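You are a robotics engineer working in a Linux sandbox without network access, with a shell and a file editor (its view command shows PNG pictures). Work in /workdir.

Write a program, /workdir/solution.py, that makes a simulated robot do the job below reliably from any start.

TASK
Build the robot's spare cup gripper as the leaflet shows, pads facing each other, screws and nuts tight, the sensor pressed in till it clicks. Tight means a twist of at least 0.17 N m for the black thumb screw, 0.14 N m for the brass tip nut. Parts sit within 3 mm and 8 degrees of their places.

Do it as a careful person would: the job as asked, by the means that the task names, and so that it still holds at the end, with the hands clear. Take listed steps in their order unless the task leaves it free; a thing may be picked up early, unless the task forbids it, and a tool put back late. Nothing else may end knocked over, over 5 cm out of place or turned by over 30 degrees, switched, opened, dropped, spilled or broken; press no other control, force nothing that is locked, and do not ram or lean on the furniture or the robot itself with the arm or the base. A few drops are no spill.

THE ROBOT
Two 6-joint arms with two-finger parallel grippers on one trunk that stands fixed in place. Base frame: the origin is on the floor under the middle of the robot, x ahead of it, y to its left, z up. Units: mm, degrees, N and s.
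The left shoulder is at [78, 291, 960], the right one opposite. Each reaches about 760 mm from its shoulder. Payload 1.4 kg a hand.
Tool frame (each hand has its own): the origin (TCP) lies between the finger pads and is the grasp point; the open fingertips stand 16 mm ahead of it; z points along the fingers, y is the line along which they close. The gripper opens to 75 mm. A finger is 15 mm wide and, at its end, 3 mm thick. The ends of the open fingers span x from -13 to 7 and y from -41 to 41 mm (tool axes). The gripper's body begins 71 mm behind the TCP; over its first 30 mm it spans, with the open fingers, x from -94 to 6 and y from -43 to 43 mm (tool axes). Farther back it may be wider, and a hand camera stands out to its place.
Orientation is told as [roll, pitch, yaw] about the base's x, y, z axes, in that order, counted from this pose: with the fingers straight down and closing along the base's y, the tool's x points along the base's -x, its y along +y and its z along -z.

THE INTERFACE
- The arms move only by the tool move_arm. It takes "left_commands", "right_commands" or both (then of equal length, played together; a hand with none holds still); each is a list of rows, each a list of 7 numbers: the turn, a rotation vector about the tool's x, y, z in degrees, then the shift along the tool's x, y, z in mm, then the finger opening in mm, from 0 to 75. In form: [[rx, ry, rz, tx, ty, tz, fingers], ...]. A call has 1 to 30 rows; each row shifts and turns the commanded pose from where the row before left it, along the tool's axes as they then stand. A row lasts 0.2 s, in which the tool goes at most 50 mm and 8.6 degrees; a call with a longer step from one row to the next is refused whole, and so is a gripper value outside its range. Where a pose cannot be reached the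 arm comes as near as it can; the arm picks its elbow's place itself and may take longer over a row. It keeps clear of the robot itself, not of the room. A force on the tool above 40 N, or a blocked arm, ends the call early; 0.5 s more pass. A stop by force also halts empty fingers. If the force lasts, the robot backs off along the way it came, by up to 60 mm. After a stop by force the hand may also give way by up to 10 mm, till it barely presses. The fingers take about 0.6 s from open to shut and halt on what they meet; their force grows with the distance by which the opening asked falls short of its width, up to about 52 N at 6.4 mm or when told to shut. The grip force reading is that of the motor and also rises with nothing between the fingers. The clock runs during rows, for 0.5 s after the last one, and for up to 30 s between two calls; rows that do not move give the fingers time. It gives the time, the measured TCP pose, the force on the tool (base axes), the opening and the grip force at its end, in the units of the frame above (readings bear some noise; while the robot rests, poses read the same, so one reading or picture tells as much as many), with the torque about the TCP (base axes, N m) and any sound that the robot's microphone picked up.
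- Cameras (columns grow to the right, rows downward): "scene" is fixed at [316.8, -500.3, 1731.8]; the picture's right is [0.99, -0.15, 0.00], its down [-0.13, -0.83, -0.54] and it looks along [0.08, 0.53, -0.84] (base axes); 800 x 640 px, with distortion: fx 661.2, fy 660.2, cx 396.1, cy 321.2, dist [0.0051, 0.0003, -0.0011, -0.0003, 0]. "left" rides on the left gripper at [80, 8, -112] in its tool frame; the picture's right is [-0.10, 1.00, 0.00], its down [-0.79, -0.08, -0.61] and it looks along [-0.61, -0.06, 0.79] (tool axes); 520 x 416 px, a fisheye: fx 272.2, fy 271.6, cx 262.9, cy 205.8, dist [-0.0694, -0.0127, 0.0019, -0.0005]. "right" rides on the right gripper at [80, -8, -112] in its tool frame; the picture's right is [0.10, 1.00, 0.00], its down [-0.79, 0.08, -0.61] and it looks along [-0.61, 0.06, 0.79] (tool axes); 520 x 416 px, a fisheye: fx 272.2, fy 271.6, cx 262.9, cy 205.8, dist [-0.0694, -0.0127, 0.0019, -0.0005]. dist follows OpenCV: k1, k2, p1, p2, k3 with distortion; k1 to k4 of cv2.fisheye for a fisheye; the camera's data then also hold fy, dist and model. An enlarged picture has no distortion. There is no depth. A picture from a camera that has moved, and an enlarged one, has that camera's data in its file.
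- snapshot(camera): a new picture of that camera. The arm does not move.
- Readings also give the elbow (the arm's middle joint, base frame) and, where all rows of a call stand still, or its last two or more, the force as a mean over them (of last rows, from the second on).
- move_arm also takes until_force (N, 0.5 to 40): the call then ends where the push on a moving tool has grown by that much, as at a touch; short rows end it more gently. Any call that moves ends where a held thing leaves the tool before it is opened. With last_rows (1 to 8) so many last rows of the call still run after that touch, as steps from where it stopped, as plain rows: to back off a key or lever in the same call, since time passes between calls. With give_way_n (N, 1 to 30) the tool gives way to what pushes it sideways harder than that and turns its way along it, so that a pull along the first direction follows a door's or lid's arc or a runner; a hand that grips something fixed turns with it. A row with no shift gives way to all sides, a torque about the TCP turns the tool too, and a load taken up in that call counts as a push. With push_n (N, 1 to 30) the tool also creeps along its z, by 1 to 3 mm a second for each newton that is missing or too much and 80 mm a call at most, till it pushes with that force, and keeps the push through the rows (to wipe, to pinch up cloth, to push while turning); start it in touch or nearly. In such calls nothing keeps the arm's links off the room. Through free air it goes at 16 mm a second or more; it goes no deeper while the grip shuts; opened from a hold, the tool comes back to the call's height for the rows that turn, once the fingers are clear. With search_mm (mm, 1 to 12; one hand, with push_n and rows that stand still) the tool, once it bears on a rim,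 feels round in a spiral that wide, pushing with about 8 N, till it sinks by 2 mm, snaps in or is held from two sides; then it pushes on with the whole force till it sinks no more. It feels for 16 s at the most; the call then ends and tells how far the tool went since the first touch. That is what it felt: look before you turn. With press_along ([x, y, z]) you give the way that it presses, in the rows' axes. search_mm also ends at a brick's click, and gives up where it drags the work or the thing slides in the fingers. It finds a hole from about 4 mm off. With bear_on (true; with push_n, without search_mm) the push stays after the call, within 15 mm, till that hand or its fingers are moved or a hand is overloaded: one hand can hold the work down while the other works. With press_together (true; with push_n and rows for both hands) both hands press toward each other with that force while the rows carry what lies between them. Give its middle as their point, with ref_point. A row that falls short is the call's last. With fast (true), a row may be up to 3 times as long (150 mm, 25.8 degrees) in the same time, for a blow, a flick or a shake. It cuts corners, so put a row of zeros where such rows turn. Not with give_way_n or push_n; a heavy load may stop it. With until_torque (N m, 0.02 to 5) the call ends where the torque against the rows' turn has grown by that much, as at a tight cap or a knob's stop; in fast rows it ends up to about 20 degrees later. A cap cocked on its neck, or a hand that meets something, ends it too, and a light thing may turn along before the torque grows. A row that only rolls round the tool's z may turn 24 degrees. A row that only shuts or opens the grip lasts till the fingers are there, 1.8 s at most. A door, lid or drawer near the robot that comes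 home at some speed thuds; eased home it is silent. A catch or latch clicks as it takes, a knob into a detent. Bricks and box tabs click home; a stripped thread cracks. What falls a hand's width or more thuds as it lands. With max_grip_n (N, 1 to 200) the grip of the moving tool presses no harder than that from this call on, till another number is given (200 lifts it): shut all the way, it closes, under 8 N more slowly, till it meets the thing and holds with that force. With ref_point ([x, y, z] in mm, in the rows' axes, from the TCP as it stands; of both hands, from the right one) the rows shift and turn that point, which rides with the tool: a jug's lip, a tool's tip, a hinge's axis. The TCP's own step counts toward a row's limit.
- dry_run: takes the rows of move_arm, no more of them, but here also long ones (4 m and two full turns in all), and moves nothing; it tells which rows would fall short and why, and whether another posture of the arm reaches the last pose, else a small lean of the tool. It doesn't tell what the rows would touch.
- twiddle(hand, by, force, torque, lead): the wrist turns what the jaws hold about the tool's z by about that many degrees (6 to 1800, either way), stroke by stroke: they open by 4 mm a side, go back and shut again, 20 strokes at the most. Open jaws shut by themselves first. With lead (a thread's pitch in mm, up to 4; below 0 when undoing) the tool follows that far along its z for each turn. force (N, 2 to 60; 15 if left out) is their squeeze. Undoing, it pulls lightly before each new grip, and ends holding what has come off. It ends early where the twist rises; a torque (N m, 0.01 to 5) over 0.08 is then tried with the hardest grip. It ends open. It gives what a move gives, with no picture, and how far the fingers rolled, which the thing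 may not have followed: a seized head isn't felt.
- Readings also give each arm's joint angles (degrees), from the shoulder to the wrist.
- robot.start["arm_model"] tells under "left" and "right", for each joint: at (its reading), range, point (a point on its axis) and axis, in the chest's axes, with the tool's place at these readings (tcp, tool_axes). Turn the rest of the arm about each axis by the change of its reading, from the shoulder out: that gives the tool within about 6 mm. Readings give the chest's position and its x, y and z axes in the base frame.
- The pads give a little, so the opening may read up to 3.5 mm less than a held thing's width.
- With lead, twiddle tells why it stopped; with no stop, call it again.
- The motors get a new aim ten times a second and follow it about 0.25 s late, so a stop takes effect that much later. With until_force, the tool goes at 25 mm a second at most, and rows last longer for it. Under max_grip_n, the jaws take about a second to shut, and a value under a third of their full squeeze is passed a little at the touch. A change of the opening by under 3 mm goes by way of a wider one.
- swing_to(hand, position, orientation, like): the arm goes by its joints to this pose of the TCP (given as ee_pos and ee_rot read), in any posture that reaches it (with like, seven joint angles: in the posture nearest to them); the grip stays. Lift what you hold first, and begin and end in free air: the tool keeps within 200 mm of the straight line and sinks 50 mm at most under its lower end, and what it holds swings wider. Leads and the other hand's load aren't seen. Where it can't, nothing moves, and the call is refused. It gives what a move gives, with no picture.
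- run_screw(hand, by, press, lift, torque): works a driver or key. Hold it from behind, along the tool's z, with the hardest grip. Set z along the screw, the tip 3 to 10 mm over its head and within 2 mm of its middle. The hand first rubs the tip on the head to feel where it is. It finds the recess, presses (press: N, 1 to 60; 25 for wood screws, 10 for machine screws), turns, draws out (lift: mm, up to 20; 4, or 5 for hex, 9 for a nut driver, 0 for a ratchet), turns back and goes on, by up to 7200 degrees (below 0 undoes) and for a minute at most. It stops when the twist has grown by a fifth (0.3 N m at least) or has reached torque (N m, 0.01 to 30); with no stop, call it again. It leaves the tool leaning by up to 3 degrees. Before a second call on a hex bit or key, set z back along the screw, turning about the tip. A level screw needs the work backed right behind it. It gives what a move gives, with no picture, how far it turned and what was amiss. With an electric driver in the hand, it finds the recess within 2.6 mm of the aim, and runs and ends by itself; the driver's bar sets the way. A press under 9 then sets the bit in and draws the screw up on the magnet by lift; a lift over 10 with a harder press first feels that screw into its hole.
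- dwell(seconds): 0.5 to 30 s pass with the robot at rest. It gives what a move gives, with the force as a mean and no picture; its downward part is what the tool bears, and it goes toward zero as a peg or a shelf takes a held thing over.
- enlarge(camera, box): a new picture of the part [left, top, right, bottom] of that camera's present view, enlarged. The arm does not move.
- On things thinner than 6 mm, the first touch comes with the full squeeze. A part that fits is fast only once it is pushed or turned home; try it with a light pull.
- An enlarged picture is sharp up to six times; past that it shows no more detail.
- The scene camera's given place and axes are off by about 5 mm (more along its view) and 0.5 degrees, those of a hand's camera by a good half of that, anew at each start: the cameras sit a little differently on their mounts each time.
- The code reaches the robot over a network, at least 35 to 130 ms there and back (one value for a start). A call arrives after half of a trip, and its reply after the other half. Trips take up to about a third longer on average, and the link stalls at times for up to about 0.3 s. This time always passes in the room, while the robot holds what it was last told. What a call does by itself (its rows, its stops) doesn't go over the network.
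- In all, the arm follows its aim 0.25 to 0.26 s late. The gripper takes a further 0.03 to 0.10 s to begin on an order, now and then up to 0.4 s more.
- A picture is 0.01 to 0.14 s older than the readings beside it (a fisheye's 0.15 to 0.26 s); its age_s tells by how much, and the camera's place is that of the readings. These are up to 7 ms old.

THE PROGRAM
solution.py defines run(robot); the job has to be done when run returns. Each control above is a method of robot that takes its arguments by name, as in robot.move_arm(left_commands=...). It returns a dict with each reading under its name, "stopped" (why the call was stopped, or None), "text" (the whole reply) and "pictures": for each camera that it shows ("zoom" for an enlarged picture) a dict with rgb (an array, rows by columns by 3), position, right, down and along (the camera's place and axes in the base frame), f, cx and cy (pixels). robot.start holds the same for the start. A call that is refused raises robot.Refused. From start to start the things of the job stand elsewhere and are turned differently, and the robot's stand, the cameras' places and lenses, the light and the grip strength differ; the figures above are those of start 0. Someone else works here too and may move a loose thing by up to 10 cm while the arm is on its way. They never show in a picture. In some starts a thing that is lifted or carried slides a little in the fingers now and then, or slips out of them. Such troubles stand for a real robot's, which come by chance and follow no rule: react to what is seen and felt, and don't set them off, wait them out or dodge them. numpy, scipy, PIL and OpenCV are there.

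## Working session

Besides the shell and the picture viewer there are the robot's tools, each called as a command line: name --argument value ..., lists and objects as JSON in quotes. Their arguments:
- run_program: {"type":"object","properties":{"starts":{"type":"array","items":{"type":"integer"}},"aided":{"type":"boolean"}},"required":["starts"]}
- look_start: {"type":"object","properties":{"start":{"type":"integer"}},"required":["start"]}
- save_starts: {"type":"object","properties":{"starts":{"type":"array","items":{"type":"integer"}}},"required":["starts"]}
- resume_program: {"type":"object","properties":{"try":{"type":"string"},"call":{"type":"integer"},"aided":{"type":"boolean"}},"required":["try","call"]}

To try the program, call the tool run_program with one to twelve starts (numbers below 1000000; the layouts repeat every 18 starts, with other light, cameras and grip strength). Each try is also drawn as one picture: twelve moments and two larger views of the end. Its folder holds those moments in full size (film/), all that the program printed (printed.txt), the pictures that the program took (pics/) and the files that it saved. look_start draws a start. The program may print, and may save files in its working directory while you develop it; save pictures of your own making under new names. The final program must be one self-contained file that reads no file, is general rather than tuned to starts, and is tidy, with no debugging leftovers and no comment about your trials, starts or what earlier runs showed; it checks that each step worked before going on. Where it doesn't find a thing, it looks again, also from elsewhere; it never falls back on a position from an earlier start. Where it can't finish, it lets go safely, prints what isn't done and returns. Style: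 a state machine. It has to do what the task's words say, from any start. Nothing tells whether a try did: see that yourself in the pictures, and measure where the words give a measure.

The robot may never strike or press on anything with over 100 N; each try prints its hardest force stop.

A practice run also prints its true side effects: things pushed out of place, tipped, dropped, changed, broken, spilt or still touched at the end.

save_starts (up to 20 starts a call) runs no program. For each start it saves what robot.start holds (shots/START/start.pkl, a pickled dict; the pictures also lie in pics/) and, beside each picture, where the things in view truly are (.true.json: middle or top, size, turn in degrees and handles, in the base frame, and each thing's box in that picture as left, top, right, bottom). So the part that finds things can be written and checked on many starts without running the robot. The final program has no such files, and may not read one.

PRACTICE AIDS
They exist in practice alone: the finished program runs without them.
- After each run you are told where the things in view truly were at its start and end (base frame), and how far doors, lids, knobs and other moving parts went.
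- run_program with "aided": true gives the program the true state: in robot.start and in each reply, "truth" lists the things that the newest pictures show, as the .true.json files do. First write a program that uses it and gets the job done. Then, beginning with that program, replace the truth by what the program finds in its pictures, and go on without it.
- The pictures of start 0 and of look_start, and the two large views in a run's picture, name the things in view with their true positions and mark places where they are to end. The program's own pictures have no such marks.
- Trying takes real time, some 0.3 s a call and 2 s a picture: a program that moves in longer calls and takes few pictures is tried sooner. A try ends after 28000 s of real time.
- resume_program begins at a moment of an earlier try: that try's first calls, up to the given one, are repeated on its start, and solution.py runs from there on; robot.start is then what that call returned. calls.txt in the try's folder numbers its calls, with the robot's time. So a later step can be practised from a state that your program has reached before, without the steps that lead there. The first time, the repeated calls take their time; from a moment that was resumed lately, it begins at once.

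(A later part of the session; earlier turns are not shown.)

```bash
cd /workdir; cat src/m5_vision.py src/m6_arm.py
```

```text
from m3_shapes import *


# ----------------------------------------------------------------------------
# Pictures, and fitting shapes to their edges
# ----------------------------------------------------------------------------

class View:
    """An enlarged picture, its camera's pose, and what of the robot stands before it, told in the camera's frame."""

    def __init__(self, picture, camera, screens=()):
        self.rgb = np.asarray(picture["rgb"])
        self.f = picture["f"]
        self.centre = np.array([picture["cx"], picture["cy"]]) - 0.5
        self.size = np.array(self.rgb.shape[1::-1])
        self.camera, self.screens = camera, screens
        self.tone = cv2.GaussianBlur(self.rgb.astype(np.float32), (0, 0), 0.7)
        self.cache = {}

    def project(self, points):
        local = apply(inv(self.camera), points)
        return local[..., :2] / np.maximum(local[..., 2:], 1.0) * self.f + self.centre

    def rays(self, pixels):
        slopes = (np.asarray(pixels, float) - self.centre) / self.f
        return np.concatenate([slopes, np.ones_like(slopes[..., :1])], -1) @ self.camera[:3, :3].T

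    def at_height(self, pixels, z):
        rays = self.rays(pixels)
        return self.camera[:3, 3] + rays * (z - self.camera[2, 3]) / np.minimum(rays[..., 2:], -1e-3)

    def inside(self, pixels, border=3):
        return ((pixels > border) & (pixels < self.size - 1 - border)).all(-1)

    def shows(self, points, blockers=()):
        seen, eye = self.inside(self.project(points)), self.camera[:3, 3]
        for shape, frame, grow in [(s, self.camera @ place, g) for s, place, g in self.screens] + list(blockers):
            seen[seen] = ~hidden(points[seen], eye, shape, frame, grow)
        return seen

    def mm_per_pixel(self, point):
        return max(apply(inv(self.camera), point)[2], 30.0) / self.f


def sample(image, pixels):
    spots = np.ascontiguousarray(pixels, np.float32).reshape(len(pixels), -1, 2)
    values = cv2.remap(image, spots, None, cv2.INTER_LINEAR, borderMode=cv2.BORDER_REPLICATE)
    return values.reshape(pixels.shape[:-1] + image.shape[2:])


class Outline:
    """The edge points of a rigid group of shapes that one view shows."""

    def __init__(self, view, group, frame, blockers=(), spacing=7.0):
        self.view = view
        eye = view.camera[:3, 3]
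        placed = [(shape, frame @ place, 0.6) for shape, place in group]
        points, directions, numbers = [], [], []
        for index, (shape, place) in enumerate(group):
            world = frame @ place
            mm = view.mm_per_pixel(apply(world, shape.ball()[0]))
            local, along, edge = shape.edge_points(apply(inv(world), eye), spacing * mm)
            spots = apply(world, local)
            seen = view.shows(spots, placed[:index] + placed[index + 1:] + list(blockers))
            points.append(apply(place, local[seen]))
            directions.append(along[seen] @ place[:3, :3].T)
            numbers.append(edge[seen] + 1000 * index)
        self.points, self.directions, self.numbers = np.vstack(points), np.vstack(directions), np.concatenate(numbers)

    def pixels(self, frame):
        return self.view.project(apply(frame, self.points))

    def scan(self, frame, reach):
        """Measure the edge strength along each point's normal, up to reach pixels either way."""
        self.origins = self.pixels(frame)
        tangents = unit(self.view.project(apply(frame, self.points + 0.1 * self.directions)) - self.origins)
        self.normals = tangents[:, ::-1] * [1, -1]
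        self.reach = int(np.ceil(reach))
        offsets = np.arange(-self.reach - 1, self.reach + 2, dtype=np.float32)
        line = self.origins[:, None] + offsets[:, None] * self.normals[:, None]
        before, middle, after = (sample(self.view.tone, line + side * tangents[:, None]) for side in (-1.5, 0, 1.5))
        profile = (before + middle + after) / 3
        self.strength = norm(profile[:, 2:] - profile[:, :-2]) / 2 * self.view.inside(line[:, 1:-1], 1)
        along = norm(after - before)[:, 1:-1] / 3
        faint = 0.03 * (profile[:, 1:-1].mean(2) + 40)
        self.quality = self.strength ** 2 / (self.strength ** 2 + 6 * along ** 2 + faint ** 2)

    def peaks(self, count=4):
        """The offsets and qualities of the best few edges on each normal."""
        left, here, right = self.strength[:, :-2], self.strength[:, 1:-1], self.strength[:, 2:]
        nearby = cv2.dilate(self.strength.astype(np.float32), np.ones((1, 9), np.uint8))[:, 1:-1]
        quality = self.quality[:, 1:-1] * ((here > left) & (here >= right)) * np.minimum(1, 1.5 * here / (nearby + 1e-6))
        fraction = np.clip(0.5 * (right - left) / np.maximum(2 * here - left - right, 1e-6), -0.5, 0.5)
        best = np.argsort(-quality, axis=1)[:, :count]
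        return best + 1 - self.reach + np.take_along_axis(fraction, best, 1), np.take_along_axis(quality, best, 1)

    def moved(self, frame):
        return ((self.pixels(frame) - self.origins) * self.normals).sum(1)

    def jacobian(self, frame):
        """How many pixels each point moves along its normal for a step of the frame."""
        to_camera = inv(self.view.camera) @ frame
        local = apply(to_camera, self.points)
        depth = local[:, 2:]
        pull = np.c_[self.normals, -(self.normals * local[:, :2]).sum(1, keepdims=True) / depth] * self.view.f / depth
        pull = pull @ to_camera[:3, :3]
        return np.c_[pull, np.radians(np.cross(self.points, pull))]


class Fit:
    def __init__(self, frame, score=0.0, count=0, information=None):
        self.frame, self.score, self.count = frame, score, count
        self.information = np.zeros((6, 6)) if information is None else information


def fit(views, group, frame, slack, blockers=(), reaches=(10, 4), anchor=None, spacing=7.0):
    """Refine the pose of a group of shapes. slack tells how far each of its six steps may stray from anchor."""
    anchor = frame if anchor is None else anchor
    stiffness = np.diag(1 / np.square(slack)) if np.ndim(slack) == 1 else slack
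    for reach in reaches:
        outlines = [Outline(view, group, frame, blockers, spacing) for view in views]
        outlines = [outline for outline in outlines if len(outline.points) > 3]
        if sum(len(outline.points) for outline in outlines) < 10:
            return Fit(frame)
        for outline in outlines:
            outline.scan(frame, reach + 2)
        offsets, quality = (np.vstack(part) for part in zip(*(outline.peaks() for outline in outlines)))
        jacobian = np.vstack([outline.jacobian(frame) for outline in outlines])
        for width in np.geomspace(max(reach / 2, 1.0), max(reach / 8, 0.7), 7):
            misses = offsets - np.concatenate([outline.moved(frame) for outline in outlines])[:, None]
            votes = quality * np.exp(-0.5 * (misses / width) ** 2)
            support = votes.sum(1)
            weights = support / (support + 0.3) / (2 * width) ** 2
            miss = (votes * misses).sum(1) / (support + 1e-9)
            information = jacobian.T @ (jacobian * weights[:, None])
            pull = jacobian.T @ (weights * miss) - stiffness @ step_of(inv(anchor) @ frame)
            frame = frame @ step(np.linalg.solve(information + stiffness, pull))
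    leeway = max(1.2, 0.35 / views[0].mm_per_pixel(frame[:3, 3]))
    score = (quality * np.exp(-0.5 * (misses / leeway) ** 2)).max(1).mean()
    return Fit(frame, float(score), len(miss), information)


def sweep(views, group, frame, steps, blockers=(), blur=2.0, spacing=9.0):
    """How well the edges match after each of many small steps of the frame."""
    total, count = np.zeros(len(steps)), 0
    for view in views:
        outline = Outline(view, group, frame, blockers, spacing)
        if len(outline.points) < 4:
            continue
        pixels = outline.pixels(frame)
        tangents = view.project(apply(frame, outline.points + 0.1 * outline.directions)) - pixels
        bins = np.round(np.arctan2(tangents[:, 1], tangents[:, 0]) / np.pi * 8).astype(int) % 8
        flow = np.stack([(outline.pixels(frame @ step(0.1 * axis)) - pixels) * 10 for axis in np.eye(6)])
        maps, scale = edge_maps(view, blur)
        spots = ((pixels + np.tensordot(steps, flow, 1) + 0.5) / scale + 1).astype(np.int32)
        columns = np.clip(spots[..., 0], 0, maps.shape[2] - 1)
        rows = np.clip(spots[..., 1], 0, maps.shape[1] - 1)
        total += maps[bins, rows, columns].sum(1)
        count += len(pixels)
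    return total / max(count, 12)


def edge_maps(view, blur):
    """For eight directions, how clearly an edge of that direction passes within blur pixels."""
    if "edges" not in view.cache:
        dx, dy = (cv2.Sobel(np.log(view.tone + 40), cv2.CV_32F, *order, scale=0.125) for order in ((1, 0), (0, 1)))
        xx, xy, yy = (cv2.GaussianBlur(cv2.transform(a * b, np.ones((1, 3))), (0, 0), 0.8)
                      for a, b in ((dx, dx), (dx, dy), (dy, dy)))
        view.cache["edges"] = []
        for angle in np.arange(8) * np.pi / 8:
            sine, cosine = float(np.sin(angle)), float(np.cos(angle))
            across = sine * sine * xx - 2 * sine * cosine * xy + cosine * cosine * yy
            view.cache["edges"].append(across / (across + 5 * (xx + yy - across) + 0.04 ** 2))
    blur = int(round(blur))
    scale = max(1, blur // 2)
    if blur not in view.cache:
        kernel = np.ones((blur // 2 * 2 + 1,) * 2, np.uint8)
        maps = [cv2.resize(cv2.dilate(edges, kernel), None, fx=1 / scale, fy=1 / scale, interpolation=cv2.INTER_AREA)
                for edges in view.cache["edges"]]
        view.cache[blur] = np.stack([np.pad(cv2.GaussianBlur(m, (0, 0), 0.4 * blur / scale), 1) for m in maps])
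    return view.cache[blur], scale


def search(views, group, frames, reach, slack, blockers=(), level=True, keep=2):
    """Fit a group that lies within reach of one of the frames: on their level, or else across the first view."""
    mm = views[0].mm_per_pixel(frames[0][:3, 3])
    blur = int(np.clip(reach / mm / 18, 2, 6)) * 2
    offsets = span(reach, 0.8 * blur * mm)
    shifts = grid(offsets, offsets, (0,)) @ (np.eye(3) if level else views[0].camera[:3, :3].T)
    guesses = []
    for frame in frames:
        steps = np.c_[shifts @ frame[:3, :3], 0 * shifts]
        scores = sweep(views[:1], group, frame, steps, blockers, blur)
        for _ in range(keep):
            best = scores.argmax()
            guesses.append((scores[best], shifted(frame, shifts[best])))
            scores[norm(shifts - shifts[best]) < 2.5 * blur * mm] = -1
    guesses.sort(key=lambda guess: -guess[0])
    fits = [fit(views, group, frame, slack, blockers, (2.2 * blur, 1.1 * blur, 3)) for _, frame in guesses[:keep]]
    return max(fits, key=lambda found: found.score)


def search_along(views, group, frame, shifts, slack, blockers=()):
    """Fit a group that lies near the frame, shifted along its own axes by one of these."""
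    scores, fits = sweep(views, group, frame, np.c_[shifts, 0 * shifts], blockers), []
    floor = 0.9 * scores.max()
    while len(fits) < 2 and scores.max() >= floor:
        best = shifts[scores.argmax()]
        fits.append(fit(views, group, frame @ pose(best), slack, blockers, (5, 3)))
        scores[norm(shifts - best) < 1.5] = -1
    return max(fits, key=lambda found: found.score)


def slack_about(frame, pivot, slack):
    """The stiffness of a frame that may stray by slack along and about the axes of pivot."""
    carried = carry_step(inv(pivot) @ frame)
    return carried.T @ np.diag(1 / np.square(slack)) @ carried


def plan_view(view, frame, xs, ys):
    """The picture laid onto the xy plane of a frame: rows follow xs, columns ys."""
    points = apply(frame, np.stack(np.meshgrid(xs, ys, [0.0], indexing="ij"), -1)[:, :, 0])
    pixels = view.project(points)
    return sample(view.tone, pixels), view.inside(pixels)
from m2_kin import *
from m4_parts import *
from m5_vision import *


# ----------------------------------------------------------------------------
# One arm. Tool poses are true ones unless they are called commands.
# ----------------------------------------------------------------------------

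class Setback(Exception):
    """Something did not go as planned; the state machine tries again."""


def camera_of(picture):
    axes = np.transpose([picture["right"], picture["down"], picture["along"]])
    return pose(picture["position"], Rotation.from_matrix(axes).as_matrix())


def box_round(lens, local, smallest):
    """The part of a camera's whole picture that shows these points of the camera's frame."""
    slopes = local[:, :2] / np.maximum(local[:, 2:], 5.0)
    if lens["model"] == "fisheye":
        radius = np.maximum(norm(slopes), 1e-6)
        angle = np.minimum(np.arctan(radius), 1.05)
        slopes = slopes * (angle * np.polyval(np.r_[lens["dist"][::-1], 1], angle ** 2) / radius)[:, None]
    size = np.array(np.shape(lens["rgb"])[1::-1])
    pixels = np.clip(slopes * lens["f"] + (lens["cx"], lens["cy"]), 0, size)
    half = np.minimum(np.maximum(np.ptp(pixels, axis=0), smallest), size) / 2
    centre = np.clip((pixels.min(0) + pixels.max(0)) / 2, half, size - half)
    return [int(round(value)) for value in np.r_[centre - half, centre + half]]


class Arm:
    WIDEST = 75.0
    FOLDED = np.array([0.0, -18, 116, 72, 90, 0])
    FRICTION = np.array([0.06, 0.26, 0.12, 0.58, 0.52, 0.57])
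    LAG = np.array([0, 0, 0, 0.3, 0.3, 0.3])
    STIFFNESS = np.array([3.0, 7, 6, 0.16, 0.15, 0.11])
    ONSET = np.array([0.15, 0.3, 0.3, 0.62, 0.6, 0.62])

    def __init__(self, cell, side):
        start = cell.robot.start
        self.cell, self.side = cell, side
        self.chain = Chain(start["arm_model"][side], np.array(start["chest position"]))
        self.lens = start["pictures"][side]
        self.read(start)
        self.aim = self.reading
        self.asked = self.WIDEST
        self.mount = inv(self.reading) @ camera_of(self.lens)
        self.calibration = Calibration(self.chain, self.mount)
        self.calibrated = False
        self.trim = np.eye(4)
        self.droop = np.zeros(6)
        self.held, self.grasp = None, None
        self.parked = self.FOLDED + (-45, 0, 0, 0, 0, 0)

    def read(self, reply):
        side = self.side
        axes = Rotation.from_euler("xyz", reply[side + "_ee_rot"], degrees=True).as_matrix() @ FINGERS_DOWN
        self.reading = pose(reply[side + "_ee_pos"], axes)
        self.joints = np.array(reply[side + "_joint angles"], float)[Chain.MOVING]
        finer = self.chain.inverse(self.reading)[0][0]
        if np.abs(finer - self.joints).max() < 1:
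            self.joints = finer
        self.force = np.array(reply[side + "_force"], float)
        self.torque = np.array(reply[side + "_wrist_torque"], float)
        self.opening = float(reply[side + "_opening"])

    def tool_at(self, joints):
        return self.trim @ self.calibration.camera(joints) @ inv(self.mount)

    def tool(self):
        return self.tool_at(self.joints)

    def command_for(self, tool):
        command = tool
        for _ in range(3):
            joints = self.chain.inverse(command)[0][0]
            command = tool @ inv(self.tool_at(joints)) @ self.chain.forward(joints)[0]
        return command

    def joints_for(self, tool):
        """The joint angles that come nearest to this tool pose."""
        joints = self.chain.inverse(self.command_for(tool))[0][0]
        return np.clip(joints, self.chain.limits[:, 0] + 1, self.chain.limits[:, 1] - 1)

    def solids(self, tool, opening=None):
        solids = [(jaws_shape(round(self.opening if opening is None else opening)), tool), (wrist_shape(), tool)]
        return solids + ([(self.held.kind.shape, tool @ self.grasp)] if self.held else [])

    def links(self, joints):
        """A rough shape of the arm from its foot to its wrist."""
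        shape, points = Shape("arm"), self.chain.forward(joints)[1]
        points[0, 2] -= 40
        for ends in zip(points[:4], points[1:]):
            shape.hull(np.vstack([end + 36 * grid(*[(-1, 1)] * 3) for end in ends]))
        return shape

    def jaws(self):
        """The jaws as they hide things; pads that press on a part don't hide its sides."""
        return jaws_shape(round(self.opening + (2.6 if self.held else 0)))

    def blockers(self):
        tool = self.tool()
        return [(self.jaws(), tool, 0.8), (wrist_shape(), tool, -3), (self.links(self.joints), np.eye(4), 0)]

    # Moving

    def play(self, commands, rest=1, **options):
        """Send one row for each command. Returns why the arm stopped early, or None."""
        rows = []
        for command in commands:
            for piece in self.line_to(command, 49.0, sharpest=25.5 if "fast" in options else 8.5):
                change, self.aim = step_of(inv(self.aim) @ piece), piece
                rows.append([*map(float, change[3:]), *map(float, change[:3]), self.asked])
        rows += [[0.0] * 6 + [self.asked]] * rest
        for first in range(0, len(rows), 30):
            reply = self.cell.call("move_arm", **{self.side + "_commands": rows[first:first + 30]}, **options)
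            if reply["stopped"] or "out of reach" in reply["text"] or "push_n" in options:
                self.aim = self.reading
                return reply["stopped"]
        return None

    def line_to(self, command, pace=20.0, start=None, sharpest=7.0):
        start = self.aim if start is None else start
        distance, angle = gap(start, command)
        count = int(np.ceil(max(distance / pace, angle / sharpest, 1e-3)))
        return [blend(start, command, (k + 1) / count) for k in range(count)]

    def slide(self, tool, pace=20.0, **options):
        """Go straight to a tool pose."""
        return self.play(self.line_to(self.command_for(tool), pace), **options)

    def shift(self, by, pace=20.0, **options):
        return self.play(self.line_to(shifted(self.aim, by), pace), **options)

    def lead(self, change):
        """How far past their goal the joints have to be sent for friction to let them move by this much."""
        lead = self.FRICTION * np.sign(change)
        for _ in range(12):
            lead = self.FRICTION * np.tanh((change + lead) / self.ONSET)
        return lead

    def steer(self, tool, pace=15.0, free=True, **options):
        """Go straight to a tool pose, allowing for friction and for the droop that moves in free air have shown."""
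        way = self.chain.inverse(self.line_to(self.command_for(tool), pace, self.reading))[0]
        sent = way + self.lead(way - self.joints) + self.droop
        stopped = self.play([self.chain.forward(joints)[0] for joints in sent], **options)
        if free and not stopped:
            self.droop = np.clip(self.droop + 0.2 * (way[-1] - self.joints), -0.5, 0.5)
        return stopped

    def miss(self, tool, points):
        """How far the worst of these points of the tool lies from where it should; height counts less."""
        return norm((apply(tool, points) - apply(self.tool(), points)) * (1, 1, 0.4)).max()

    def settle(self, tool, within=0.7, tries=4, points=((0, 0, 10),), pace=15.0):
        for _ in range(tries):
            if self.miss(tool, points) < within and gap(self.tool(), tool)[1] < max(within, 0.9):
                break
            self.steer(tool, pace, rest=0)

    def circle(self, tool, centre, by, opening, **options):
        """Set the jaws, then turn from a tool pose about the vertical through a point; the wrist is sent ahead."""
        shares = np.linspace(0, 1, int(abs(by) / 16) + 3)
        shares = 0.7 * shares + 0.3 * (0.5 - 0.5 * np.cos(np.pi * shares))
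        way = self.chain.inverse([self.command_for(tool) for tool in orbit(tool, centre, by * shares)])[0]
        rates = np.gradient(way, axis=0)[1:]
        sent = way[1:] + self.lead(rates) + self.droop
        sent[:-1] += rates[:-1] * self.LAG
        self.asked = float(opening)
        return self.play([self.aim] + [self.chain.forward(joints)[0] for joints in sent], fast=True, **options)

    def press(self, joints, force):
        """Send the soft joints as far past these angles as it takes to push down with this force."""
        tool, points, axes = self.chain.forward(joints)
        moments = (axes * np.cross(apply(tool, (0, 0, 10)) - points, -UP * force)).sum(1) / 1000
        return self.play(self.line_to(self.chain.forward(joints + self.droop + moments / self.STIFFNESS)[0], 3.0))

    def relax(self):
        """Stop pushing on whatever the hand is caught in."""
        self.play([self.chain.forward(self.joints + self.droop)[0]], rest=0)

    def rise(self, height, pace=6.0):
        self.steer(shifted(self.tool(), UP * height), pace, free=False)

    def set_jaws(self, opening, **options):
        self.asked = float(np.clip(opening, 0, self.WIDEST))
        self.play([], rest=2, **options)

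    def route(self, goal, height, opening):
        """Joint angles on a way up to this height, across and down to the goal, and the room that it lacks."""
        ladders = []
        for joints in (self.joints, goal):
            tool = self.tool_at(joints)
            rises = np.arange(height - tool[2, 3], 0, -35.0)[::-1]
            ladders.append([joints] + [self.joints_for(shifted(tool, UP * rise)) for rise in rises])
        up, down = ladders
        count = int(np.ceil(np.abs((down[-1] - up[-1]) / (3, 4, 4, 8, 8, 12)).max() + 1e-3))
        way = up[:-1] + list(np.linspace(up[-1], down[-1], count + 1)) + down[-2::-1]
        tools = [self.tool_at(joints) for joints in way]
        rooms = np.array([self.cell.room(self.solids(tool, opening), 25, self.held) for tool in tools])
        spots = np.array([tool[:3, 3] for tool in tools])
        wanted = np.minimum(22, np.minimum(*(min(rooms[k], 8) - 2 + 0.5 * norm((spots - spots[k])[:, :2]) for k in (0, -1))))
        return way, max(0.0, (wanted - rooms).max())

    def swing(self, goal, opening=None):
        """Go to these joint angles, over whatever stands in the way."""
        self.cell.make_way(self)
        self.asked = self.asked if opening is None else float(min(opening, self.WIDEST))
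        widest = self.opening if self.held else max(self.opening, self.asked)
        lowest = min(self.tool()[2, 3], self.tool_at(goal)[2, 3])
        if norm((self.tool() - self.tool_at(goal))[:2, 3]) > 60:
            hanging = self.tool()[2, 3] - min(apply(frame, shape.corners())[:, 2].min() for shape, frame in self.solids(self.tool()))
            lowest = max(lowest, TABLE + RACK.height + 12 + hanging)
        best = None
        for height in np.r_[lowest, np.arange(lowest + 25, TABLE + 330, 30)]:
            way, lack = self.route(goal, height, widest)
            if best is None or lack < best[1] - 1:
                best = way, lack
            if lack < 1:
                break
        commands = [self.aim]
        for joints in best[0][1:]:
            commands += self.line_to(self.chain.forward(joints)[0], 8.0, commands[-1])
        stopped = self.play(thinned(commands, 32 if self.held else 44), rest=2)
        if gap(self.aim, self.reading)[0] > 12:
            self.aim = self.reading
        if stopped:
            raise Setback("the %s arm was stopped on its way: %s" % (self.side, stopped))

    def travel(self, tool, opening=None, within=2.0):
        if gap(self.tool(), tool)[0] > 80:
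            self.trim = np.eye(4)
        self.swing(self.joints_for(tool), opening)
        if within:
            self.settle(tool, within, 2)

    # Looking

    def view(self, points, margin=8.0):
        """An enlarged picture of these points and so much round them."""
        camera = self.tool() @ self.mount
        local = apply(inv(camera), points)
        local = np.vstack([local + corner for corner in grid((-margin, margin), (-margin, margin), (0,))])
        reply = self.cell.call("enlarge", camera=self.side, box=box_round(self.lens, local, 87))
        return View(reply["pictures"]["zoom"], camera, [(self.jaws(), inv(self.mount), 0.8)])

    def viewpoints(self, target, distances, slants):
        """Tool poses within reach, and their joint angles, from which the camera sees a point past the fingers."""
        heading = np.degrees(np.arctan2(*(target - self.chain.base)[1::-1]))
        lean, swing, roll, distance, slant = grid(np.arange(-30, 76, 15), span(40, 20), span(100, 25), distances, slants).T
        tools = (flat(yaw=heading) @ turns(np.outer(lean, (0, -1, 0))) @ turns(np.outer(swing, (1, 0, 0)))
                 @ turns(np.outer(roll, UP)) @ pose(axes=FINGERS_DOWN))
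        seen = self.mount[:3, 3] + distance[:, None] * turns(np.outer(slant, (0, -1, 0)))[:, :3, 2]
        tools[:, :3, 3] = target - np.einsum("nij,nj->ni", tools[:, :3, :3], seen)
        joints, spare = self.chain.inverse(tools)
        usable = (spare > 7) & (joints[:, 2] > 42)
        return tools[usable], joints[usable]


def thinned(commands, pace):
    """Rows as long as allowed along a finely stepped way, with a gentle start and end."""
    kept, last = [], commands[0]
    left = np.r_[np.cumsum([gap(a, b)[0] for a, b in zip(commands, commands[1:])][::-1])[::-1], 0]
    for k in range(1, len(commands) - 1):
        distance, angle = gap(last, commands[k + 1])
        if angle > 8.4 or distance > min(pace, 16 + 0.5 * min(left[k], left[0] - left[k])):
            last = commands[k]
            kept.append(last)
    return kept + commands[-1:]
```

```bash
cd /workdir; cat src/m7_cell.py
```

```text
from m6_arm import *
def log(*a): pass


# ----------------------------------------------------------------------------
# The work cell: what stands where. Everything is told relative to the housing as it was first found.
# ----------------------------------------------------------------------------

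FREE = np.array([30.0, 30, 30, 10, 10, 10])
BENCH = rect(-570, 560, -300, 190)


class Part:
    def __init__(self, kind, frame, score):
        self.kind, self.frame, self.score = kind, frame, score
        self.seat = None

    def centre(self):
        return apply(self.frame, self.kind.shape.ball()[0])

    def corners(self):
        return apply(self.frame, self.kind.shape.corners())


@functools.lru_cache(None)
def platform_shape(margin=0):
    shape = Shape("platform")
    shape.block(rect(-110, 150 + margin, -420 - margin, 420 + margin), 800 - margin, 848 + margin)
    shape.block(circle(30 + margin, -40, count=8), 848, 1500)
    for y in (-300, 300):
        shape.block(circle(38 + margin, 60, y, 12), 848, 1000)
    return shape


class Cell:
    def __init__(self, robot):
        self.robot = robot
        self.arms = [Arm(self, side) for side in ("left", "right")]
        self.lens = robot.start["pictures"]["scene"]
        self.eye = camera_of(self.lens)
        self.housing = None
        self.fixtures = {"platform": (platform_shape(), np.eye(4))}
        self.parts = []
        self.working = None
        self.heard = ""

    def call(self, name, **arguments):
        reply = getattr(self.robot, name)(**arguments)
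        for arm in self.arms:
            if arm.side + "_ee_pos" in reply:
                arm.read(reply)
        self.heard += " ".join(line for line in reply["text"].lower().splitlines() if line.startswith("heard"))
        return reply

    def add(self, part):
        if part.kind is BOARD:
            self.fixtures["board"] = BOARD.shape, part.frame
            self.parts += [Part(DOWEL, part.frame @ flat(x, y, 6), 0.0) for x, y in DOWEL_HOLES]
            return
        if part.kind is COVER:
            self.fixtures.setdefault("cradle", (CRADLE, part.frame))
        self.parts.append(part)

    def prune(self):
        """Where more of a kind have been seen than the kit holds, forget those that show least clearly now."""
        for kind in KINDS:
            for part in self.loose(kind) * (self.lacking(kind) < 0):
                found = self.fit_resting(kind, [part.frame], self.scene_view(part.corners(), 20), 6.0, part)
                if found.count > 40 and found.score < 0.4:
                    part.score = found.score
            while self.lacking(kind) < 0:
                self.parts.remove(min(self.loose(kind), key=lambda part: part.score))

    def area(self, x0, x1):
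        return apply(self.housing, grid((x0, x1), (-220, 190), (-HOUSING_HEIGHT, -20)))

    def loose(self, kind=None):
        held = [arm.held for arm in self.arms]
        return [part for part in self.parts if kind in (None, part.kind) and not part.seat and part not in held]

    def lacking(self, kind):
        return kind.count - sum(part.kind is kind for part in self.parts)

    def standing(self, *left_out):
        """The shape and pose of everything that is not in a hand."""
        left_out += tuple(arm.held for arm in self.arms)
        return list(self.fixtures.values()) + [(part.kind.shape, part.frame) for part in self.parts if part not in left_out]

    def room(self, solids, enough, *left_out, floor=True):
        """The room round some solids, as far as it is less than enough. From itself the robot keeps wide open jaws off."""
        room, things = enough, self.standing(*left_out)
        centres = np.array([apply(frame, shape.ball()[0]) for shape, frame in things])
        radii = np.array([shape.ball()[1] for shape, _ in things])
        for shape, frame in solids:
            if floor:
                room = min(room, apply(frame, shape.corners())[:, 2].min() - TABLE)
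            room = min(room, clearance(jaws_shape(75) if shape.name == "jaws" else shape, frame, platform_shape(14), np.eye(4), max(room, 1.0)))
            centre, radius = shape.ball()
            for k in np.flatnonzero(norm(centres - apply(frame, centre)) < radii + radius + room):
                room = min(room, clearance(shape, frame, *things[k], max(room, 1.0)))
        return room

    def blockers(self, *left_out):
        held = [(arm.held.kind.shape, arm.tool() @ arm.grasp, 1.5) for arm in self.arms if arm.held and arm.held not in left_out]
        return held + [(shape, frame, 0.0) for shape, frame in self.standing(*left_out)]

    def scene_view(self, points=None, margin=8.0):
        box = [0, 0, *np.shape(self.lens["rgb"])[1::-1]]
        if points is not None:
            local = apply(inv(self.eye), points)
            local = np.vstack([local + corner for corner in grid((-margin, margin), (-margin, margin), (0,))])
            box = box_round(self.lens, local, np.array(box[2:]) / 6)
        picture = self.call("enlarge", camera="scene", box=box)["pictures"]["zoom"]
        screens = [(shape, inv(self.eye) @ frame, grow + 1) for arm in self.arms for shape, frame, grow in arm.blockers()]
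        return View(picture, self.eye, screens)

    def supports(self, kind):
        """What a thing of this kind may stand on above the table: the height of its top, its frame and its half sizes."""
        sizes = {"board": (16, (125, 60))} if kind is not COVER else {"board": (16, (125, 60)), "cradle": (0, (40, 30))}
        return [(self.fixtures[name][1][2, 3] + top, self.fixtures[name][1], half)
                for name, (top, half) in sizes.items() if name in self.fixtures]

    def floor(self, kind):
        return TABLE + (12 if kind is COVER and "cradle" not in self.fixtures else 0)

    def levels(self, kind):
        return [level for level, _, _ in self.supports(kind)] + [self.floor(kind)]

    def level_at(self, spot, kind):
        return max([self.floor(kind)] + [level for level, frame, half in self.supports(kind)
                                         if (np.abs(apply(inv(frame), (*spot[:2], 0))[:2]) < half).all()])

    def fit_resting(self, kind, frames, view, reach, *left_out):
        """Fit a part that rests on something level, near one of these poses."""
        slack = slack_about(frames[0], pose(apply(frames[0], kind.shape.ball()[0])), (5, 5, 0.5, 0.4, 0.4, 10))
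        return search([view], [(kind.shape, np.eye(4))], frames, reach, slack, self.blockers(*left_out), keep=min(len(frames), 3))

    # Keeping the arms apart

    def parking(self, arm):
        """The folded posture in which an arm hides least of the table from the scene camera."""
        table = np.vstack([grid(span(450, 50), span(160, 40), (-HOUSING_HEIGHT,)), grid(span(120, 10), span(30, 15), (0, 80))])
        table, choices = apply(self.housing, table), []
        for heading in (-10, -35, -60, -85, -110):
            joints = Arm.FOLDED + (heading, 0, 0, 0, 0, 0)
            solids = arm.solids(arm.tool_at(joints)) + [(arm.links(joints), np.eye(4))]
            share = np.any([hidden(table, self.eye[:3, 3], *solid) for solid in solids], 0).mean()
            choices.append((share + abs(heading + 40) * 1e-4, joints))
        return min(choices, key=lambda choice: choice[0])[1]

    def strain(self, arm, tools, rise):
        """How badly an arm works at each of these tool poses, and up to so far above them."""
        raised_tools = tools.copy()
        raised_tools[:, 2, 3] += rise
        (joints, spare), (_, spare_above) = arm.chain.inverse(tools), arm.chain.inverse(raised_tools)
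        lean = np.degrees(np.arccos(np.clip(-tools[:, 2, 2], -1, 1)))
        sight = np.degrees(np.arcsin(tools[:, 2, :3] @ unit(arm.mount[:3, 3])))
        cost = ((np.maximum(78 - joints[:, 2], 0) / 18) ** 2 + (lean / 45) ** 2 + (np.maximum(35 - sight, 0) / 20) ** 2
                + (np.maximum(20 - np.minimum(spare, spare_above + 4), 0) / 8) ** 2 + (joints[:, 5] / 200) ** 2)
        other = self.arms[self.arms[0] is arm]
        apart = norm((tools[:, :3, 3] - other.chain.forward(other.parked)[0][:3, 3])[:, :2])
        return np.where((spare > 7) & (spare_above > 3) & (apart > 190), cost, np.inf)

    def park(self, arm):
        if np.abs(arm.parked - arm.joints).max() > 5:
            arm.swing(arm.parked)
        arm.trim = np.eye(4)
        self.working = None

    def make_way(self, arm):
        if self.working not in (None, arm):
            self.park(self.working)
        self.working = arm

    # Finding the housing, and the cameras from it

    def housing_guesses(self, view):
        """Places where a picture shows a bright rim round a dark pocket."""
        xs, ys, pitch = np.arange(-100, 950, 3.0), np.arange(-850, 850, 3.0), 3.0
        plan, inside = plan_view(view, flat(z=TABLE + HOUSING_HEIGHT), xs, ys)
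        tone = np.log(plan.min(2) + 15).astype(np.float32)
        stencil, guesses = grid(span(120, pitch), span(120, pitch), (0,)), []
        for yaw in range(0, 180, 4):
            x, y = np.abs(apply(flat(yaw=-yaw), stencil)[:, :2]).T.reshape(2, 81, 81)
            rim, pocket = (x < 112) & (y < 27) & ((x > 79) | (y > 20)), (x < 74) & (y < 15)
            light, dark = (cv2.filter2D(tone, -1, (mask / mask.sum()).astype(np.float32)) for mask in (rim, pocket))
            uneven = cv2.filter2D(tone ** 2, -1, (rim / rim.sum()).astype(np.float32)) - light ** 2
            match = (light - dark - np.sqrt(np.abs(uneven))) * inside
            row, column = np.unravel_index(match.argmax(), match.shape)
            guesses.append((match.max(), flat(xs[row], ys[column], TABLE + HOUSING_HEIGHT, yaw)))
        guesses.sort(key=lambda guess: -guess[0])
        apart = []
        for _, frame in guesses:
            if all(gap(frame, other)[0] > 60 for other in apart):
                apart.append(frame)
        return apart[:3]

    def find_housing(self):
        group = [(HOUSING, np.eye(4))]
        for guess in self.housing_guesses(self.scene_view()):
            view = self.scene_view(apply(guess, HOUSING.corners()), 15)
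            found = search([view], group, [guess @ flat(yaw=yaw) for yaw in (-2, 0, 2)], 12, (12, 12, 8, 1, 1, 3))
            if found.score > 0.55 and found.count > 150:
                level = flat(*found.frame[:2, 3], TABLE + HOUSING_HEIGHT, yaw_of(found.frame))
                self.eye = level @ inv(fit([view], group, found.frame, FREE, reaches=(3,)).frame) @ self.eye
                self.housing = level @ flat(yaw=180 * (level[:2, 1] @ level[:2, 3] > 0))
                self.fixtures["housing"] = HOUSING, self.housing
                return True
        return False

    def find_leaflet(self):
        view, group = self.scene_view(), [(LEAFLET, np.eye(4))]
        frames = [self.housing @ flat(x, y, -HOUSING_HEIGHT, yaw) for x, y, yaw in grid(span(240, 80), (-200, -280), span(24, 3))]
        found = search([view], group, frames, 45, (30, 30, 3, 0.5, 0.5, 4), self.blockers(), keep=3)
        if found.score > 0.5:
            self.fixtures["leaflet"] = LEAFLET, found.frame
        return found.score > 0.5

    def sight_work(self, arm, views, reach=5.0):
        """Find the hand camera from the housing in its pictures. Returns whether that worked."""
        firm = [part for part in self.parts if part.seat and part.kind is COVER]
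        group = [(HOUSING, np.eye(4))] + [(part.kind.shape, inv(self.housing) @ part.frame) for part in firm]
        blockers = [blocker for blocker in self.blockers(*firm) if blocker[0] is not HOUSING]
        camera = views[0].camera
        carried = carry_step(inv(self.housing) @ camera)
        stiffness = np.linalg.inv(carried @ arm.calibration.uncertainty(arm.joints) @ carried.T * 2)
        frames = [self.housing @ flat(yaw=yaw) for yaw in span(reach / 8, 3)] if reach > 16 else [self.housing]
        found = search(views, group, frames, reach, stiffness, blockers, level=False, keep=1 + 2 * (reach > 16))
        if found.score < 0.5 or found.count < 40:
            return False
        seen_from = self.housing @ inv(found.frame) @ camera
        carried = carry_step(inv(camera) @ found.frame)
        arm.calibration.learn(arm.joints, seen_from, carried @ np.linalg.inv(found.information + stiffness / 50) @ carried.T)
        arm.trim = seen_from @ inv(arm.calibration.camera(arm.joints))
        for view in views:
            view.camera = seen_from
        return True

    def sight_tower(self, rack, views):
        """Find a rack anew, with all that it carries: it can slide in the housing."""
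        tower = [part for part in self.parts if part.seat and part.seat.root() is rack]
        before, blockers = rack.part.frame, self.blockers(*tower)
        group = [(part.kind.shape, inv(before) @ part.frame) for part in tower]
        guided = rack.home(self.housing)
        guided = guided @ flat((inv(guided) @ before)[0, 3])
        found = search_along(views, group, guided, np.outer(span(7, 0.25), (1, 0, 0)), (3, 0.5, 0.3, 0.7, 0.4, 0.7), blockers)
        if found.score > 0.35:
            for part in tower:
                part.frame = found.frame @ inv(before) @ part.frame

    def sight_seat(self, arm, seat, points, reach=2.0):
        """Measure anew where a hand and a seat are. Returns the views, which show these points too."""
        along = np.clip(seat.home(np.eye(4))[0, 3], -80, 80)
        points = np.vstack([apply(self.housing, grid((along - 36, along + 36), (-28, 28), (0,))), points])
        views = [arm.view(points, reach + 2), self.scene_view(points)]
        if not self.sight_work(arm, views[:1], reach + 3) and not self.sight_work(arm, views[:1], 15):
            log('NO HOUSING')
        if seat.root().kind is RACK and seat.root().part:
            self.sight_tower(seat.root(), views)
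        if seat.base and seat.base.base:
            part = seat.base.part
            found = fit(views, [(part.kind.shape, np.eye(4))], part.frame, (0.5, 0.5, 0.3, 0.5, 0.5, 3), self.blockers(part),
                        (6, 3), seat.base.frame(self.housing))
            part.frame = found.frame if found.score > 0.35 else part.frame
        return views

    def look_down_on(self, spot):
        """Bring a hand's camera over a spot; returns that arm, or None."""
        for arm in sorted(self.arms, key=lambda arm: norm(spot - arm.chain.base)):
            tools, joints = arm.viewpoints(spot, (330, 400, 480), (4, 16))
            steep = unit((tools @ arm.mount)[:, :3, 3] - spot)[:, 2] - 0.001 * np.abs(joints - Chain.SQUARE)[:, 4:].sum(1)
            for k in np.argsort(-steep)[:40]:
                if steep[k] > 0.55 and tools[k, 2, 3] > TABLE + 140 and self.room(arm.solids(tools[k], 75), 35) >= 35:
                    if not arm.calibrated:
                        self.calibrate(arm)
                    arm.travel(tools[k], Arm.WIDEST, 0)
                    return arm
        return None

    def calibrate(self, arm):
        """Look at the housing from all round, and at the arm's own fingers."""
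        target = self.housing[:3, 3]
        tools, joints = arm.viewpoints(target, (280, 360, 450, 560), (4, 16))
        eyes = (tools @ arm.mount)[:, :3, 3] - target
        usable = (tools[:, 2, 3] > TABLE + 165) & (unit(eyes)[:, 2] > 0.42)
        tools, joints, far = tools[usable], joints[usable], norm(eyes[usable])
        novelty, chosen = np.full(len(tools), 90.0), []
        while len(chosen) < 7 and novelty.max() > 0:
            best = np.argmax(novelty * (1.6 - far / 500))
            if self.room(arm.solids(tools[best]), 60) >= 60:
                chosen.append(joints[best])
                novelty = np.minimum(novelty, norm((joints - joints[best]) * (2, 1.5, 1, 1, 1, 0.6)))
            novelty[best] = 0
        finger_views = []
        while chosen:
            arm.trim = np.eye(4)
            arm.swing(chosen.pop(int(np.argmin([norm(choice - arm.joints) for choice in chosen]))), 50)
            reach = (70, 45, 30, 25)[min(len(arm.calibration.sightings), 3)]
            self.sight_work(arm, [arm.view(apply(self.housing, HOUSING.corners()), reach * 0.7)], reach)
            if len(chosen) % 2:
                finger_views.append(arm.view(apply(arm.tool(), grid((6,), (-36, 36), (-25, 18)))))
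                finger_views[-1].camera, finger_views[-1].screens = arm.mount, ()
        found = search(finger_views, [(jaws_shape(50), np.eye(4))], [np.eye(4)], 9, (3, 3, 3, 0.25, 0.25, 0.25), level=False, keep=3)
        if len(arm.calibration.sightings) < 4 or found.score < 0.4:
            raise Setback("the %s hand's camera could not be calibrated" % arm.side)
        arm.mount = inv(found.frame) @ arm.mount
        arm.calibrated = True
```

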